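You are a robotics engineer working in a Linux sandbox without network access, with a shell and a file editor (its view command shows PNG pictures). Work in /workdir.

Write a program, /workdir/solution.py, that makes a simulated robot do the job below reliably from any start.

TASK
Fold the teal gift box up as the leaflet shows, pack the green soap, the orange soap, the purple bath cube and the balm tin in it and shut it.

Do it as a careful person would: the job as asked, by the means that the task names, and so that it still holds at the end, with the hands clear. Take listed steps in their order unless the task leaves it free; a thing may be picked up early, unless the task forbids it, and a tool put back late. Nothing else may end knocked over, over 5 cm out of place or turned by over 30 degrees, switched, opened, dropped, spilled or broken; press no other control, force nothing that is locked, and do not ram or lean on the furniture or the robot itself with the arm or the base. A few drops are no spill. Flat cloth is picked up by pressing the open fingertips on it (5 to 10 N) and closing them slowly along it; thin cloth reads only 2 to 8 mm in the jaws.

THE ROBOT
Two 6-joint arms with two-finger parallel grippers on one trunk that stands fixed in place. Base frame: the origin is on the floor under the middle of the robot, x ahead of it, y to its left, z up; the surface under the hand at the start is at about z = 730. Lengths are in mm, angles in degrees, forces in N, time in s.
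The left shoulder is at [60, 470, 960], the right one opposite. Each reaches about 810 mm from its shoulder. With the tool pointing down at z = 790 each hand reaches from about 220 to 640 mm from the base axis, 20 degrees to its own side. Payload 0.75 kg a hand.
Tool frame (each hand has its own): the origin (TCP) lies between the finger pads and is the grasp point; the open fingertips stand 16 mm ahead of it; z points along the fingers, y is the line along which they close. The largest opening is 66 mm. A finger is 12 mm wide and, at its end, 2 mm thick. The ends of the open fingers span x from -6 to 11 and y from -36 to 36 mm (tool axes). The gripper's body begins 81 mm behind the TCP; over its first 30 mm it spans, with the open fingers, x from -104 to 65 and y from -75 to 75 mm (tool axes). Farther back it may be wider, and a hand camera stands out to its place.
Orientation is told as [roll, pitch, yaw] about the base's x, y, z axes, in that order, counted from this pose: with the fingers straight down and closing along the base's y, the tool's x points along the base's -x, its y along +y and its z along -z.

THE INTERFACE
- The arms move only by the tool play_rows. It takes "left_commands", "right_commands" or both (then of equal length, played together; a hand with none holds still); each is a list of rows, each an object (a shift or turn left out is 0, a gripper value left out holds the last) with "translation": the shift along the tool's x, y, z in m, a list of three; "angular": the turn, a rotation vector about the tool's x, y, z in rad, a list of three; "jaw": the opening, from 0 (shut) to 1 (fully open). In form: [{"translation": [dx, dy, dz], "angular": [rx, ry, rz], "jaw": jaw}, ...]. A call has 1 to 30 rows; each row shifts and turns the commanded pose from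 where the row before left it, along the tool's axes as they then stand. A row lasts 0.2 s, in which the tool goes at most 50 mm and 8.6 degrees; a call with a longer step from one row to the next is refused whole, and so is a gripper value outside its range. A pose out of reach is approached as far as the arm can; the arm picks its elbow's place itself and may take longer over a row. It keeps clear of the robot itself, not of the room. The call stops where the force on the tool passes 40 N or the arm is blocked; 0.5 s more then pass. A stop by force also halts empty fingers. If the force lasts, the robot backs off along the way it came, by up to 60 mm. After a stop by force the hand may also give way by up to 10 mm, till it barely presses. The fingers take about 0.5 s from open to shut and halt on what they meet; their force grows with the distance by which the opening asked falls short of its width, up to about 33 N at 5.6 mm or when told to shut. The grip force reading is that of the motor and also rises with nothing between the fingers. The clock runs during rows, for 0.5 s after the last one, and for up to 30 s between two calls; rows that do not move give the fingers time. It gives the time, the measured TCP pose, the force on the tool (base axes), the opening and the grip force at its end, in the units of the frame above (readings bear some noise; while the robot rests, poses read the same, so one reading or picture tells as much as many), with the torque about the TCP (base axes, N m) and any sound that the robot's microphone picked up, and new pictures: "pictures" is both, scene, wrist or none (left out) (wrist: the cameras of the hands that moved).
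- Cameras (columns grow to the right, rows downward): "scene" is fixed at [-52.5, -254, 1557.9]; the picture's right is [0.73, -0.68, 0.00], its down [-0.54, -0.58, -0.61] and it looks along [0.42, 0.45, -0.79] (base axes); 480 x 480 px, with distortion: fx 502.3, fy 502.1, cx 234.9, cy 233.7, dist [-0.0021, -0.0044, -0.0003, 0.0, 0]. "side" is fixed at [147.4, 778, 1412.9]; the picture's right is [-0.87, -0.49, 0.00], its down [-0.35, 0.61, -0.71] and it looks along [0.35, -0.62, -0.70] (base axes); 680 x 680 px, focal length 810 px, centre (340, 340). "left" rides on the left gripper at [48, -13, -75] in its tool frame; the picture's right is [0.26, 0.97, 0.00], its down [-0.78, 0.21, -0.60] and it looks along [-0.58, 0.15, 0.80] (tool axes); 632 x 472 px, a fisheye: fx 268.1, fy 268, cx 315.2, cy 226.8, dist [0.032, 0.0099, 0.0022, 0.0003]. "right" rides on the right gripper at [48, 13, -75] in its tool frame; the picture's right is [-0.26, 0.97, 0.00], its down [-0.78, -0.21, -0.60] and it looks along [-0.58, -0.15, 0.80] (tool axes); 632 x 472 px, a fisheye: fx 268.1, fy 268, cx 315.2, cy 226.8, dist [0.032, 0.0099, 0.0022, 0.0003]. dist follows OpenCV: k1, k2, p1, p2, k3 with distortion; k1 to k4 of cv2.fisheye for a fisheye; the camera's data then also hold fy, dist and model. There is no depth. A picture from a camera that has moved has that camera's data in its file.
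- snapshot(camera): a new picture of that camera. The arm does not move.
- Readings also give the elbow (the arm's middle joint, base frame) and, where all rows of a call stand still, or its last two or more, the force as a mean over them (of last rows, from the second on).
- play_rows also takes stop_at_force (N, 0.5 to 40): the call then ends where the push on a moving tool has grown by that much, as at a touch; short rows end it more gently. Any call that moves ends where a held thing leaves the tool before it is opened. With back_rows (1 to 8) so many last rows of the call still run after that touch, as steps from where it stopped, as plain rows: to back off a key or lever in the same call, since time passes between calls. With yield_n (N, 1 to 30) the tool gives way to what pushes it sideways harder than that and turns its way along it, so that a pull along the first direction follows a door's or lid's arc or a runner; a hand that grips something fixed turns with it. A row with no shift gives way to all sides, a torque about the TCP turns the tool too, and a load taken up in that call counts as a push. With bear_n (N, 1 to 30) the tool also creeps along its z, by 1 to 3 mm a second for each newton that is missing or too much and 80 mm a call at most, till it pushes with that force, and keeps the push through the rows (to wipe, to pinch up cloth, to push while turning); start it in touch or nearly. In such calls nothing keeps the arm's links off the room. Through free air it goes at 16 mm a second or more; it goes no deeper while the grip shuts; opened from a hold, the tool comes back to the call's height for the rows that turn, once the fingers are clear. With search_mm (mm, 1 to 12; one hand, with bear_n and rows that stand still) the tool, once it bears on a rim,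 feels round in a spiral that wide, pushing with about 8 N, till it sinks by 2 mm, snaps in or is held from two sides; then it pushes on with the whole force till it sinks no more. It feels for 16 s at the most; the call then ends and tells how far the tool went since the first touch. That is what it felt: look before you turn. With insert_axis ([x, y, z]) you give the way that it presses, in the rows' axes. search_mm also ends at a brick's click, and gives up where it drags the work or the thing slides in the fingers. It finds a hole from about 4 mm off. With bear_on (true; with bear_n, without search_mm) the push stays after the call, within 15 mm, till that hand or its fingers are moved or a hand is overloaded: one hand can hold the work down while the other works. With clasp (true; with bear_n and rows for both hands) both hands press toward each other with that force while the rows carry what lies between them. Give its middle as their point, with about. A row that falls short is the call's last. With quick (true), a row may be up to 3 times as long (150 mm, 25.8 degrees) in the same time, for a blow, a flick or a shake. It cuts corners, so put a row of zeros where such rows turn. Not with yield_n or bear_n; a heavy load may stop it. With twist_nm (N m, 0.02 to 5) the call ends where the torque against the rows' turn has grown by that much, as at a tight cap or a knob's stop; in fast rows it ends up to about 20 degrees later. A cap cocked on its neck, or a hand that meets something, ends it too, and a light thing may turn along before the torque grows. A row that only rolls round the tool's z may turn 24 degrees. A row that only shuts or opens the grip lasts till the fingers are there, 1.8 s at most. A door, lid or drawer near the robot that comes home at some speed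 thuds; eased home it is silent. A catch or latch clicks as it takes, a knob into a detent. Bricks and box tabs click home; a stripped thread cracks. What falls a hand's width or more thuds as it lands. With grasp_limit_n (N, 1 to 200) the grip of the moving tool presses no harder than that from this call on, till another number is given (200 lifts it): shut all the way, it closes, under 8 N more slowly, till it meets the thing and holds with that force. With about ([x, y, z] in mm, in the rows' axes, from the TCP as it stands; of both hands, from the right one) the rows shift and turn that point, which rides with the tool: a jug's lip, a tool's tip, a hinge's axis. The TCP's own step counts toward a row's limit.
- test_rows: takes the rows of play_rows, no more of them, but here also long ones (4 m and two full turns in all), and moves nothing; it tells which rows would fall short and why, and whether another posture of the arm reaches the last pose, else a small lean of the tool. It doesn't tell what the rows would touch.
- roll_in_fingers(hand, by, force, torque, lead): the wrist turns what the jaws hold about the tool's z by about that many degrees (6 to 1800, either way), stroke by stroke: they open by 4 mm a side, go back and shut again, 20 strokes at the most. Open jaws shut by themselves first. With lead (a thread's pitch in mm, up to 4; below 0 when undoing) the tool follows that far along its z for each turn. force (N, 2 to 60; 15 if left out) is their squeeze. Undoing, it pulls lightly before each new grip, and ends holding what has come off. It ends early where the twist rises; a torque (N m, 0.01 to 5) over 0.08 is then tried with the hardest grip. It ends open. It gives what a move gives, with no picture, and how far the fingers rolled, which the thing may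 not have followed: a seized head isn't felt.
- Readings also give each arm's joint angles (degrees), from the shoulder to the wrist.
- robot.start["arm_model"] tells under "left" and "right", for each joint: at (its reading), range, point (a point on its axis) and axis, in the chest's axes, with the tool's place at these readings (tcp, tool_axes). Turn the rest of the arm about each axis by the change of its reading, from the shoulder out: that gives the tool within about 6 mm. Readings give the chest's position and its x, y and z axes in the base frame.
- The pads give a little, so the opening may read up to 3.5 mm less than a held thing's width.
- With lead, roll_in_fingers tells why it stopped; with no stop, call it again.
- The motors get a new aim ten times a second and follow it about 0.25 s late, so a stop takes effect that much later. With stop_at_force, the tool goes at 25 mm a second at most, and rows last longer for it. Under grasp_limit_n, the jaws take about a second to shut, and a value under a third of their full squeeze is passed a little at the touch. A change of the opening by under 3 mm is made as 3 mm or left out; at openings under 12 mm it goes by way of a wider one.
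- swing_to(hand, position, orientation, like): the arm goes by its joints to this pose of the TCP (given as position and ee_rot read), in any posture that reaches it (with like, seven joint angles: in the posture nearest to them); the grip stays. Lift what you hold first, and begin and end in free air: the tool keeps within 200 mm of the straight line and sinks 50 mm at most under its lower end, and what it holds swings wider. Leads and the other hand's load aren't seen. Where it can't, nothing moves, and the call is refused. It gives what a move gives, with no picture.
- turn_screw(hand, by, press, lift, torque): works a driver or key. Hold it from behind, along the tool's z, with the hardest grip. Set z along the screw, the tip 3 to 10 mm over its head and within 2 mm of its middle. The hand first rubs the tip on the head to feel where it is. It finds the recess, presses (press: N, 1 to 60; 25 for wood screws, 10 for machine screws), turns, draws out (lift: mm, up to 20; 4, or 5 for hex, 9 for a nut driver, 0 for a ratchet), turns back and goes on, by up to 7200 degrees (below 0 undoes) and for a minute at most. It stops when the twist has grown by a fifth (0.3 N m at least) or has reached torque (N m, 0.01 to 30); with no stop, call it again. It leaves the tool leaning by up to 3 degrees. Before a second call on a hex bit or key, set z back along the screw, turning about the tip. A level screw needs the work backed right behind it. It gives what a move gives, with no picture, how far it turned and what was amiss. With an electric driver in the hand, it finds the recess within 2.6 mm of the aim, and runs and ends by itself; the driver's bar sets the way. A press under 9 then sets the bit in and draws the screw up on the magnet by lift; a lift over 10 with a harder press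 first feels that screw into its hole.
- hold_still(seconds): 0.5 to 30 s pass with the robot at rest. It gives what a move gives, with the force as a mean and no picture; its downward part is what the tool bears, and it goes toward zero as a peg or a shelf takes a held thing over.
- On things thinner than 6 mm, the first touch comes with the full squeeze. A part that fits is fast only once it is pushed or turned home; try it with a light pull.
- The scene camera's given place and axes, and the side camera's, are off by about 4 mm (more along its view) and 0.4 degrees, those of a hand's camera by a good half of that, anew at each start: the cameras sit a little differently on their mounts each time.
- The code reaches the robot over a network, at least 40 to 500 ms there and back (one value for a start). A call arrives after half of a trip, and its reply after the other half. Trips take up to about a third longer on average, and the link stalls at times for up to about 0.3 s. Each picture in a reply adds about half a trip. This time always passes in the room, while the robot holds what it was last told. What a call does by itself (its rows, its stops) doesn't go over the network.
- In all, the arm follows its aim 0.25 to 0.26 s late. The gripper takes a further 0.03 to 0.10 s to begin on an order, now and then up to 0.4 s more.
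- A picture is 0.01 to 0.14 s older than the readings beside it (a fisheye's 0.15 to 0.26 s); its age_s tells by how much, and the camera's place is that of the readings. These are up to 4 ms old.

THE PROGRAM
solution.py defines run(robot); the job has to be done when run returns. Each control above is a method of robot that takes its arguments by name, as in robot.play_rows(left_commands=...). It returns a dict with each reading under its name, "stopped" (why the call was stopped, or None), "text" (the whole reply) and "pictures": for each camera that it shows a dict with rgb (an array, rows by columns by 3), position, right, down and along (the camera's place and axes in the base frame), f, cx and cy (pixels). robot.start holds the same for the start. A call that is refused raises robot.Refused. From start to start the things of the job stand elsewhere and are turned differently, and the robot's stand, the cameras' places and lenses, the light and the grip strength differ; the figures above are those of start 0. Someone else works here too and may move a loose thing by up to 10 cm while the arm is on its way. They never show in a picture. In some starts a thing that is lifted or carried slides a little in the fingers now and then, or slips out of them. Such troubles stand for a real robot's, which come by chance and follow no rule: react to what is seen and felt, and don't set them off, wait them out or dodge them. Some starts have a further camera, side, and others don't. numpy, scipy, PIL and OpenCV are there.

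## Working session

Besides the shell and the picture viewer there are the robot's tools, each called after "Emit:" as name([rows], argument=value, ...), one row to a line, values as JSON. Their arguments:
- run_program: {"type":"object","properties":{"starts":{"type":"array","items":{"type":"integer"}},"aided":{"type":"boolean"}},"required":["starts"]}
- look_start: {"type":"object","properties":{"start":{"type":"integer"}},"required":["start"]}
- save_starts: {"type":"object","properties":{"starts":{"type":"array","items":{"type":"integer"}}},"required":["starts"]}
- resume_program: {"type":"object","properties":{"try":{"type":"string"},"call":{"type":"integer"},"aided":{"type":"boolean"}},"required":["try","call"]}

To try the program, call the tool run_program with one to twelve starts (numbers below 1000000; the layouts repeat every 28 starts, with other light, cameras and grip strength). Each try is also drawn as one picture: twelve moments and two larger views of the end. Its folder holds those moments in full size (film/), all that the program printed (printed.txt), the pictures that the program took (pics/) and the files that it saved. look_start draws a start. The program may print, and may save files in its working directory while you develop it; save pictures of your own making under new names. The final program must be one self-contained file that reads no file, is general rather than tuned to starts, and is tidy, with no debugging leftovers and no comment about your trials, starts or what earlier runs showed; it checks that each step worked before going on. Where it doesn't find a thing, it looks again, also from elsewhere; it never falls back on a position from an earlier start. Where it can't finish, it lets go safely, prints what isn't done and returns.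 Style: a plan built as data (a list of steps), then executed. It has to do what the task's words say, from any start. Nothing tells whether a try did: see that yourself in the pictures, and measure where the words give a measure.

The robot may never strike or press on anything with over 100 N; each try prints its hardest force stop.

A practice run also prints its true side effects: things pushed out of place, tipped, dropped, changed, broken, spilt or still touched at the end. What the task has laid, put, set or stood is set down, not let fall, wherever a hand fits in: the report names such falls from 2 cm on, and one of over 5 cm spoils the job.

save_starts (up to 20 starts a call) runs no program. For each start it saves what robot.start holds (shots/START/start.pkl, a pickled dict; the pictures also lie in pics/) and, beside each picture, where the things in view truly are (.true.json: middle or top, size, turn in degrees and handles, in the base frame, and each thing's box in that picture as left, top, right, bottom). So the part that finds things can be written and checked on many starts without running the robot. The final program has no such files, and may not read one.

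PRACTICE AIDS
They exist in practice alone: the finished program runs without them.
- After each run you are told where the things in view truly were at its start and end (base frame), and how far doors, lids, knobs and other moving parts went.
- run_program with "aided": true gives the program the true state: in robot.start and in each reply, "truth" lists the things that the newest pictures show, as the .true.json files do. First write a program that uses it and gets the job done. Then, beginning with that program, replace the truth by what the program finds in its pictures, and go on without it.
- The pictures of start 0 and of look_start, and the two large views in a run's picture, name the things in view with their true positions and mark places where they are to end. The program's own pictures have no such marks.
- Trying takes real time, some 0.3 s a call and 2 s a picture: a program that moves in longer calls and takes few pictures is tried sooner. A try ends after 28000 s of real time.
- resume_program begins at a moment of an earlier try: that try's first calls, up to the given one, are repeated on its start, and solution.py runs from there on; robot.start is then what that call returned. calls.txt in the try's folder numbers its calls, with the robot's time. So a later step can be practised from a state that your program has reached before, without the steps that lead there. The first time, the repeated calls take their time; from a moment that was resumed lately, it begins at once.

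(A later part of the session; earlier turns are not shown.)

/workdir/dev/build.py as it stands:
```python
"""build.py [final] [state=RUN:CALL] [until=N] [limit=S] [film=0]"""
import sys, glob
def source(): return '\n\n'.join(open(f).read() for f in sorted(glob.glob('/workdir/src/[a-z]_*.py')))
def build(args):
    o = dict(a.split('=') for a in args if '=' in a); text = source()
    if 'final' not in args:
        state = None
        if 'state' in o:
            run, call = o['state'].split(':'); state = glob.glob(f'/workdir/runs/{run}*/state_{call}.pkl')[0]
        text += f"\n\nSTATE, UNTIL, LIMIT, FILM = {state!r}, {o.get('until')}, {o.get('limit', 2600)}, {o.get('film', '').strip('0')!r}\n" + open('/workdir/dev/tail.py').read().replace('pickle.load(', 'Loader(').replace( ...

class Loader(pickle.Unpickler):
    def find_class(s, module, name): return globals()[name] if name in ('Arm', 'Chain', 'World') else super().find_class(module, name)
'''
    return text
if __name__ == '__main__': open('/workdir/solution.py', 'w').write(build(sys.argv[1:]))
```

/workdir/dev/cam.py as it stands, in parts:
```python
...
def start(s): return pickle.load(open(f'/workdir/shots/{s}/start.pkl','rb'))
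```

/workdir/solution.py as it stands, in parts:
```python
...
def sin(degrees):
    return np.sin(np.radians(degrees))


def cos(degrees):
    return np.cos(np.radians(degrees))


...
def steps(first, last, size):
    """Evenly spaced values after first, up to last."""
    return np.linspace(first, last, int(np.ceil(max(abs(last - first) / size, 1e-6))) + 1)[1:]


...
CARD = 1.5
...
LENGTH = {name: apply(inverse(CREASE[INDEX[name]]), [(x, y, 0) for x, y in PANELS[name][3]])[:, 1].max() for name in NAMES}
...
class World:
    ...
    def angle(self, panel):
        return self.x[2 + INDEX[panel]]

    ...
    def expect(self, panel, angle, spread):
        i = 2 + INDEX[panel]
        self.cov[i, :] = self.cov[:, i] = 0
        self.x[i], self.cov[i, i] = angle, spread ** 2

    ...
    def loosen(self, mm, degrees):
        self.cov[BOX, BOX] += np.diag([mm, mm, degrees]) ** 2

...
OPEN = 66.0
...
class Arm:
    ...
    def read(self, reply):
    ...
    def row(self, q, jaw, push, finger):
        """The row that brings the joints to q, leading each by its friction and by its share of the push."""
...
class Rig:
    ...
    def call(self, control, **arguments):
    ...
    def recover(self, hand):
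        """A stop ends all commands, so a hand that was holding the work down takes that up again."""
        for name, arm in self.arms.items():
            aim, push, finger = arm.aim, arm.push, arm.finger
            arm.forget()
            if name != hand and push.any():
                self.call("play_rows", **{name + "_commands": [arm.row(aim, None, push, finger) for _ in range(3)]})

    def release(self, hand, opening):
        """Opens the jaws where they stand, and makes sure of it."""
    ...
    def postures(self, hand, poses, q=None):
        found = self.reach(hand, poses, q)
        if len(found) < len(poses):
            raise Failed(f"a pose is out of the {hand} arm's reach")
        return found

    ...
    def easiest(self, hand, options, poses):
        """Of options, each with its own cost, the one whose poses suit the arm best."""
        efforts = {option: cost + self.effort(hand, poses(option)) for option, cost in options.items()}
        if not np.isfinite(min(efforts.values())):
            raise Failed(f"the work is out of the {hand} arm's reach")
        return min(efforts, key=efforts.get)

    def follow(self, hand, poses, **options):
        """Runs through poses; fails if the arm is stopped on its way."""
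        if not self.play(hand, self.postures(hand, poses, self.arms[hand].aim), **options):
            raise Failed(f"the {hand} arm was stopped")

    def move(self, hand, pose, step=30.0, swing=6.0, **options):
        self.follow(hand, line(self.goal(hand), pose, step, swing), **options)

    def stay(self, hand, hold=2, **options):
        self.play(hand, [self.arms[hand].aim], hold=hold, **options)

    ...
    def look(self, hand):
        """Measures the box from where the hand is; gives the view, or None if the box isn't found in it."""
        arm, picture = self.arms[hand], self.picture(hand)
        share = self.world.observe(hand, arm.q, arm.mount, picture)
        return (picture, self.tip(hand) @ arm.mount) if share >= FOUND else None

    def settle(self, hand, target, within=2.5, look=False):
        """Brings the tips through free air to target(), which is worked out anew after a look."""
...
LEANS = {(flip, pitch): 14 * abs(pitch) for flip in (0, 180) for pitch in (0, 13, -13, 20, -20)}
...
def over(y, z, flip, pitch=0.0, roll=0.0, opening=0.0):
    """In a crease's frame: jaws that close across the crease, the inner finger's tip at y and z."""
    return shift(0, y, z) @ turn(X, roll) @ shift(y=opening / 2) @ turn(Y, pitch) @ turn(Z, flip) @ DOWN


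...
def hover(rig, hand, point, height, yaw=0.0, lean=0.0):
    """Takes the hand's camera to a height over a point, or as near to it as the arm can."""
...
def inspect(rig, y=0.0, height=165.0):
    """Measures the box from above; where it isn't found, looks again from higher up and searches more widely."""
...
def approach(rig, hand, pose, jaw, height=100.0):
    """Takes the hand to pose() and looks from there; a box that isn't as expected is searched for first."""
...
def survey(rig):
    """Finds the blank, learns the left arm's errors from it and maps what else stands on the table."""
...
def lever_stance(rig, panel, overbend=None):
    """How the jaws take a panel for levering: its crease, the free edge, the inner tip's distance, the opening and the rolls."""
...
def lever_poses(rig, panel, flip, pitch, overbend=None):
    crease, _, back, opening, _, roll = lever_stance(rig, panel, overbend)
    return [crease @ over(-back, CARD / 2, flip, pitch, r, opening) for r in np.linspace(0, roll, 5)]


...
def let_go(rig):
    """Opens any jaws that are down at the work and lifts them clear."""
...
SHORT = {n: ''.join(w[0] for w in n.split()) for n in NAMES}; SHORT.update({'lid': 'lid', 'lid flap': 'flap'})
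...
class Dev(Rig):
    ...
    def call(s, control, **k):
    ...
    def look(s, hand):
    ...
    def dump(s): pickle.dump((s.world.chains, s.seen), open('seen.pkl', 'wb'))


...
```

```bash
cd /workdir; cat runs/046_*/lever.txt | grep -E '^(0|4) ' | sort -k2,2 -k1,1 | cut -c1-260; python3 dev/levers.py 043 | cut -c1-200 | head -70
```

```text
0 flap 0 drift-1 | land w61.1 g1 F-0,21 M-0.6 | sq w56.6 g11 F-2,24 M-0.8 | r3 w56.6 g8 F1,11 M-0.5 a6 | r8 w56.3 g8 F1,8 M-0.4 a12 | r16 w45.4 g0 F-3,15 M-0.3 a0 | r46 w41.3 g0 F5,11 M-0.2 a0
0 flap 0 drift-2 | land w60.5 g0 F2,17 M-0.4 | sq w54.1 g4 F-0,18 M-0.4 | r3 w53.9 g6 F2,6 M-0.3 a6 | r8 w44.9 g0 F-0,3 M-0.1 a0 | r16 w44.0 g0 F2,12 M-0.3 a0 | r46 w38.9 g0 F6,9 M-0.2 a0
4 flap 1 drift-8 | land w61.0 g0 F2,28 M-0.9 | sq w56.4 g13 F-3,27 M-0.8 | r3 w56.3 g12 F2,14 M-0.6 a6 | r8 w56.1 g12 F1,12 M-0.5 a12 | r16 w43.5 g0 F1,20 M-0.4 a0 | r46 w41.7 g0 F7,23 M-0.2 a0
4 flap 20 drift-11 | land w61.4 g0 F1,27 M-0.9 | sq w56.8 g14 F-2,29 M-0.6 | r3 w56.6 g12 F2,16 M-0.6 a6 | r8 w56.4 g12 F3,12 M-0.6 a12 | r16 w54.7 g11 F2,23 M-0.7 a22 | r46 w41.8 g0 F6,15 M-0.3 a20
0 iw 0 drift-5 | land w64.7 g0 F-5,20 M0.7 | sq w60.3 g5 F0,20 M-0.3 | r3 w59.2 g8 F9,9 M-0.5 a3 | r8 w58.9 g7 F8,8 M-0.4 a5 | r16 w58.6 g6 F9,7 M-0.3 a10 | r46 w46.1 g0 F3,13 M-0.2 a0
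0 iw 0 drift-7 | land w65.1 g0 F-4,19 M0.3 | sq w59.4 g5 F-4,19 M-0.4 | r3 w59.1 g7 F11,8 M-0.5 a3 | r8 w58.9 g7 F9,7 M-0.4 a5 | r16 w58.8 g6 F9,7 M-0.4 a10 | r46 w44.2 g0 F2,16 M-0.3 a0
0 iw 1 drift1 | land w64.8 g0 F-11,23 M0.6 | sq w61.4 g11 F-8,23 M-0.3 | r3 w61.2 g7 F6,12 M-0.7 a2 | r8 w61.2 g8 F8,11 M-0.6 a6 | r16 w60.7 g6 F8,10 M-0.5 a10 | r46 w45.6 g0 F2,14 M-0.3 a1
0 iw 15 drift-5 | land w65.8 g0 F-7,23 M0.4 | sq w61.0 g7 F-7,22 M-0.2 | r3 w60.7 g7 F8,12 M-0.7 a2 | r8 w60.7 g6 F7,11 M-0.6 a5 | r16 w60.0 g6 F4,12 M-0.6 a10 | r46 w53.5 g5 F7,17 M-0.3 a37
0 iw 2 drift1 | land w65.9 g0 F-3,22 M0.2 | sq w61.4 g10 F-7,20 M0.0 | r3 w61.4 g7 F7,10 M-0.6 a3 | r8 w61.4 g7 F9,10 M-0.6 a6 | r16 w61.0 g6 F8,8 M-0.5 a10 | r46 w45.9 g0 F2,15 M-0.3 a2
0 iw 3 drift-9 | land w65.5 g0 F-8,20 M0.5 | sq w60.5 g7 F-6,18 M-0.1 | r3 w60.2 g7 F11,8 M-0.5 a3 | r8 w60.1 g6 F10,8 M-0.5 a5 | r16 w59.8 g6 F6,6 M-0.1 a10 | r46 w44.9 g0 F2,16 M-0.3 a3
4 iw 0 drift-9 | land w65.3 g0 F0,25 M0.5 | sq w61.4 g11 F-4,22 M0.1 | r3 w61.4 g10 F10,10 M-0.5 a3 | r8 w52.2 g7 F8,7 M-0.3 a7 | r16 w50.9 g5 F10,9 M-0.4 a14 | r46 w46.7 g0 F6,15 M-0.1 a0
4 iw 1 drift-6 | land w66.0 g0 F-2,24 M0.2 | sq w61.4 g9 F-8,24 M0.2 | r3 w61.2 g10 F12,13 M-0.7 a3 | r8 w60.9 g10 F12,12 M-0.6 a6 | r16 w48.6 g0 F5,14 M-0.4 a-0 | r46 w46.2 g0 F6,20 M-0.3 a-0
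0 ls 6 drift4 | land w64.8 g0 F3,22 M-0.3 | sq w61.4 g13 F5,21 M-0.8 | r3 w61.4 g7 F7,19 M-0.8 a6 | r8 w61.2 g6 F8,18 M-0.8 a11 | r16 w60.5 g6 F8,20 M-0.8 a20 | r46 w46.1 g0 F9,13 M-0.3 a6
0 ls the work is out of the left arm's reach
4 ls 13 drift-10 | land w65.3 g0 F-0,29 M-0.1 | sq w61.6 g10 F1,30 M0.5 | r3 w61.4 g12 F4,20 M-0.9 a6 | r8 w61.0 g10 F5,20 M-0.8 a11 | r16 w60.5 g11 F9,23 M-0.8 a20 | r46 w43.9 g0 F14,20 M-0.3 a13
4 ls 17 drift-4 | land w63.8 g0 F7,29 M-0.6 | sq w58.0 g1 F6,22 M-0.4 | r3 w55.7 g12 F7,20 M-0.8 a6 | r8 w55.7 g12 F9,20 M-0.8 a10 | r16 w55.4 g10 F13,21 M-0.7 a19 | r46 w44.7 g0 F15,13 M-0.3 a17
4 ls 19 drift-6 | land w65.5 g0 F0,28 M-0.6 | sq w58.3 g2 F0,22 M-0.5 | r3 w57.8 g12 F6,23 M-0.8 a6 | r8 w57.6 g10 F7,22 M-0.8 a11 | r16 w57.2 g12 F8,22 M-0.8 a20 | r46 w51.2 g1 F10,18 M-0.2 a19
4 ls 20 drift-4 | land w64.8 g0 F-1,31 M-0.6 | sq w59.0 g3 F-4,23 M-0.2 | r3 w58.8 g11 F7,22 M-0.9 a5 | r8 w58.3 g11 F9,22 M-0.9 a11 | r16 w58.1 g10 F9,20 M-0.8 a20 | r46 w50.6 g5 F22,27 M-0.2 a48
4 ls the work is out of the left arm's reach
4 ls the work is out of the left arm's reach
043_1 10 rs 0 -> 12 yaw [13, -90] z1 F20 w65 | z1 F20 w59 | z17 F14 w46
043_1 26 rs 12 -> 23 yaw [13, -89] z3 F21 w66 | z20 F14 w50
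043_1 69 ls 0 -> 31 yaw [1, -90] z-1 F25 w65 | z0 F20 w58 | z21 F25 w55
043_13 10 ls 0 -> 10 yaw [0, 90] z0 F16 w66 | z0 F18 w60 | z19 F19 w48
043_13 26 ls 10 -> 11 yaw [0, 90] z3 F20 w65 | z19 F16 w46
043_13 41 ls 11 -> 23 yaw [0, 90] z3 F21 w66 | z22 F27 w55
043_13 53 rs 0 -> 0 yaw [0, -90] z0 F17 w66 | z0 F17 w59 | z19 F8 w46
043_13 81 rs 0 -> 0 yaw [0, -90] z0 F16 w66 | z0 F17 w58 | z20 F11 w48
043_13 97 rs 0 -> 7 yaw [0, -90] z0 F19 w66 | z0 F20 w59 | z19 F13 w47
043_13 113 rs 7 -> 14 yaw [0, -90] z1 F16 w66 | z19 F14 w48
043_13 126 rs 14 -> 23 yaw [0, -90] z2 F15 w66 | z21 F11 w50
043_13 314 iw 0 -> 5 yaw [0, 0] z0 F23 w65 | z0 F18 w62 | z18 F10 w44
043_13 330 iw 5 -> 7 yaw [0, 0] z1 F20 w66 | z19 F13 w46
043_13 345 iw 7 -> 7 yaw [0, 0] z1 F19 w66 | z17 F14 w44
043_13 360 iw 7 -> 7 yaw [1, 0] z2 F18 w66 | z18 F15 w45
043_13 375 iw 7 -> 17 yaw [0, 0] z2 F19 w66 | z21 F13 w49
043_13 389 iw 17 -> 24 yaw [0, 0] z3 F19 w66 | z21 F11 w48
043_13 581 rlw 0 -> 19 yaw [13, -90] z1 F21 w61 | z1 F18 w54 | z17 F2 w41! | z17 F13 w39
043_13 623 rlw 86 -> 91 yaw [13, -89] z2 F24 w41 | z14 F12 w38 | z7 F14 w11 | z20 F4 w66
043_13 640 llw 0 -> 18 yaw [0, 90] z-1 F20 w61 | z-1 F16 w55 | z19 F28 w50 | z17 F3 w41!
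043_13 670 llw 86 -> 90 yaw [0, 90] z2 F18 w39 | z12 F22 w37 | z4 F25 w11
043_13 685 flap 0 -> 24 yaw [0, 0] z0 F23 w61 | z0 F22 w56 | z19 F24 w48 | z19 F3 w41!
043_2 10 rs 0 -> 20 yaw [1, -90] z-1 F15 w66 | z-1 F13 w60 | z19 F3 w48! | z19 F8 w47
043_2 59 ls 0 -> 20 yaw [1, -90] z0 F17 w65 | z0 F15 w58 | z21 F23 w52
043_2 181 iw 0 -> 4 yaw [0, 0] z-1 F19 w65 | z-1 F16 w60 | z20 F9 w47
043_2 198 iw 4 -> 8 yaw [0, 0] z0 F17 w66 | z19 F13 w47
043_2 213 iw 8 -> 22 yaw [0, 0] z1 F21 w66 | z22 F14 w51
043_25 10 rs 0 -> 5 yaw [13, -90] z1 F18 w66 | z1 F15 w60 | z18 F11 w47
043_25 26 rs 5 -> 12 yaw [13, -90] z2 F17 w66 | z17 F10 w43
043_25 41 rs 12 -> 15 yaw [13, -89] z4 F20 w66 | z17 F10 w44
043_25 56 rs 15 -> 27 yaw [12, -89] z4 F20 w66 | z21 F13 w53
043_25 101 ls 0 -> 23 yaw [0, -90] z0 F19 w65 | z0 F18 w58 | z22 F25 w54 | z25 F1 w47!
043_25 231 iw 0 -> 2 yaw [0, 0] z-1 F18 w66 | z-1 F19 w62 | z19 F8 w48
043_25 248 iw 2 -> 3 yaw [1, 0] z0 F23 w66 | z18 F15 w46
043_25 263 iw 3 -> 3 yaw [1, 0] z0 F17 w66 | z18 F10 w47
043_25 278 iw 3 -> 4 yaw [1, 0] z0 F18 w66 | z18 F9 w46
043_25 293 iw 4 -> 2 yaw [1, 0] z0 F19 w66 | z18 F6 w44
043_25 308 iw 2 -> 3 yaw [0, 0] z0 F20 w66 | z18 F8 w47
043_25 323 iw 3 -> 4 yaw [0, 0] z0 F17 w66 | z18 F8 w45
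043_25 338 iw 4 -> 3 yaw [1, 0] z0 F14 w66 | z18 F10 w46
043_25 353 iw 3 -> 15 yaw [0, 0] z0 F16 w66 | z21 F10 w50
043_25 368 iw 15 -> 21 yaw [0, 0] z2 F15 w66 | z20 F10 w48
043_25 490 rlw 0 -> 18 yaw [13, -90] z2 F20 w62 | z2 F19 w55 | z16 F12 w40
043_25 519 rlw 18 -> 29 yaw [13, -89] z4 F22 w66 | z19 F13 w42
043_25 547 rlw 84 -> 92 yaw [13, -89] z3 F21 w42 | z14 F22 w38 | z7 F11 w11
043_25 563 llw 0 -> 24 yaw [-1, 90] z0 F24 w61 | z0 F20 w54 | z19 F25 w48 | z20 F1 w42!
043_25 595 llw 87 -> 90 yaw [0, 90] z2 F22 w40 | z13 F23 w38 | z5 F21 w11
043_25 610 flap 0 -> 18 yaw [0, 0] z1 F20 w61 | z0 F21 w56 | z20 F25 w50 | z17 F2 w40!
043_25 624 flap 18 -> 34 yaw [0, 0] z3 F22 w66 | z20 F22 w48 | z19 F1 w39!
043_3 21 ls 0 -> 17 yaw [0, 90] z0 F20 w65 | z0 F16 w59 | z21 F22 w54 | z19 F2 w46!
043_3 38 ls 17 -> 25 yaw [0, 90] z3 F20 w65 | z21 F24 w54
043_3 53 rs 0 -> 4 yaw [0, -90] z-2 F17 w65 | z-1 F14 w61 | z18 F10 w48
043_3 81 rs 4 -> 13 yaw [0, -91] z0 F19 w66 | z18 F11 w47
043_3 96 rs 13 -> 26 yaw [0, -90] z2 F1 w66! | z1 F13 w66 | z20 F13 w50
043_3 227 iw 0 -> 0 yaw [0, 0] z-1 F12 w66 | z-1 F10 w58 | z18 F8 w45
043_3 244 iw 0 -> 0 yaw [0, 0] z-1 F14 w65 | z-1 F15 w59 | z18 F11 w46
043_3 260 iw 0 -> 4 yaw [0, 0] z0 F18 w65 | z-1 F15 w59 | z18 F9 w48
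043_3 276 iw 4 -> 19 yaw [0, 0] z-1 F21 w66 | z20 F14 w52
043_3 288 iw 19 -> 26 yaw [0, 0] z2 F16 w66 | z20 F12 w52
043_3 396 rlw 0 -> 17 yaw [13, -90] z1 F16 w62 | z1 F14 w55 | z16 F11 w42
043_3 423 rlw 17 -> 29 yaw [13, -89] z3 F19 w66 | z18 F13 w43
043_3 453 rlw 85 -> 91 yaw [13, -89] z2 F19 w40 | z13 F23 w39 | z6 F12 w11 | z20 F4 w66
043_3 470 llw 0 -> 5 yaw [-1, 90] z-1 F14 w61 | z-1 F10 w54 | z15 F12 w39
043_3 498 llw 5 -> 5 yaw [0, 90] z2 F15 w45 | z12 F19 w37 | z1 F9 w0
043_3 515 flap 0 -> 22 yaw [1, 0] z0 F21 w61 | z-1 F23 w56 | z17 F17 w45
043_4 10 ls 0 -> 18 yaw [0, -90] z0 F17 w66 | z0 F16 w58 | z22 F23 w55 | z20 F0 w46!
043_4 27 rs 0 -> 8 yaw [0, -90] z0 F21 w65 | z0 F20 w61 | z19 F16 w48
043_4 55 rs 8 -> 17 yaw [0, -90] z2 F20 w66 | z18 F16 w47
043_4 70 rs 17 -> 27 yaw [0, -90] z2 F18 w66 | z20 F15 w52
043_4 218 iw 0 -> 1 yaw [0, 0] z-1 F15 w66 | z-1 F17 w61 | z18 F8 w46
```

```bash
cd /workdir; cat dev/exp.py; cat > dev/exp_lever.py <<'EOF'


SETS = [dict(press=14, late=14, squeeze=8, size=4), dict(press=14, late=14, squeeze=4, size=4), dict(press=14, late=14, squeeze=2.5, size=4),
        dict(press=14, late=20, squeeze=5, size=4), dict(press=10, late=10, squeeze=4, size=4), dict(press=14, late=14, squeeze=4, size=7.5)]
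def run(robot):
    global FLOOR
    FLOOR = 0
    g = rig = Dev(robot); world = rig.world; out = open('lever.txt', 'w', buffering=1)
    survey(rig); k = int(abs(robot.start['pictures']['scene']['position'][0]) * 1000) % 6
    for panel in ('inner wall', 'right side', 'lid flap', 'right lid wing', 'left side', 'left lid wing'):
      for again in range(3):
        if world.angle(panel) + 1.1 * (panel == 'inner wall') * world.angle('wall top') > 5: break
        k = (k + 1) % len(SETS); P = SETS[k]; length = LENGTH[panel]; arm = rig.arms[LEFT]
        try:
            flip, pitch = rig.easiest(LEFT, LEANS, lambda lean: lever_poses(rig, panel, *lean))
            def hovering(height):
                crease, top, back, opening, tilt, _ = lever_stance(rig, panel)
                return crease @ over(-back, 6 if height is None else top + height, flip, pitch, tilt, opening)
            approach(rig, LEFT, lambda: hovering(25), lever_stance(rig, panel)[3])
            rig.move(LEFT, hovering(25), jaw=lever_stance(rig, panel)[3], grasp_limit_n=200)
            rig.settle(LEFT, lambda: hovering(None), look=True)
            crease, top, back, opening, tilt, roll = lever_stance(rig, panel); inner = 1 if flip else -1; text = [f't{top:.0f}']
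            def planted(width, r, z=CARD / 2): return crease @ over(-back, z, flip, pitch, r, width)
            def note(what, shot=False):
                if shot: rig.call('snapshot', camera=LEFT)
                F = arm.force @ crease[:3, :3]
                text.append(f"{what} w{arm.width - length:.1f} g{arm.grip:.0f} F{F[2]:.0f}" + (f" a{rig.fresh.get(panel, -99) + (panel == 'inner wall') * rig.fresh.get('wall top', 0):.0f}" if shot else ''))
            push = -P['press'] * Z
            rig.move(LEFT, planted(opening, tilt), step=2, hold=1, jaw=opening, push=push)
            rig.stay(LEFT, jaw=length + back - 3, hold=0, grasp_limit_n=P['press'], push=push); note('sq')
            rolls = np.r_[steps(tilt, 4, 3), steps(4, roll, P['size'])]; contact = 1 + back * sin(rolls)
            gaps = np.sqrt(length ** 2 - contact ** 2) + back * cos(rolls)
            commands = []
            q = rig.postures(LEFT, list(map(planted, gaps, rolls)), arm.aim)
            commands = [arm.row(p, gaps[-1] - 9, -Z * np.interp(r, (5, 25), (P['press'], P['late'])), inner * gaps[-1] / 2) for p, r in zip(q, rolls)]
            reply = rig.call('play_rows', left_commands=commands, grasp_limit_n=P['squeeze'])
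            if reply['stopped']: rig.recover(LEFT); text.append('STOP ' + reply['stopped'][:40])
            note('end', True)
            world.loosen(7, 2.5); world.expect(panel, 20, 14); width = gaps[-1]
            widths = steps(width, OPEN, 14)
            easing = [planted(w, roll - 10 * (i + 1) / len(widths), 6) for i, w in enumerate(widths)]
            rig.follow(LEFT, [planted(width, roll, 3), planted(width, roll, 5)] + easing, jaw=[None, None, *widths], grasp_limit_n=200)
            rig.release(LEFT, OPEN)
            rig.move(LEFT, crease @ over(-back - 5, length + 20, flip, pitch, roll / 2, OPEN))
            hover(rig, LEFT, crease[:2, 3] + (-60, 0), 165); rig.look(LEFT) or inspect(rig)
            print(k, SHORT[panel], f"{rig.fresh.get(panel, -99) + (panel == 'inner wall') * rig.fresh.get('wall top', 0):.0f} |", ' | '.join(text), file=out)
        except Failed as e:
            let_go(rig); k -= 1; break
    g.dump()
EOF
python3 dev/exp.py lever; python3 -c "import ast;ast.parse(open('solution.py').read())"
```

```text
import sys; sys.path.insert(0,'/workdir/dev')
from build import build
open('/workdir/solution.py','w').write(build(sys.argv[2:])+open(f'/workdir/dev/exp_{sys.argv[1]}.py').read())
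```

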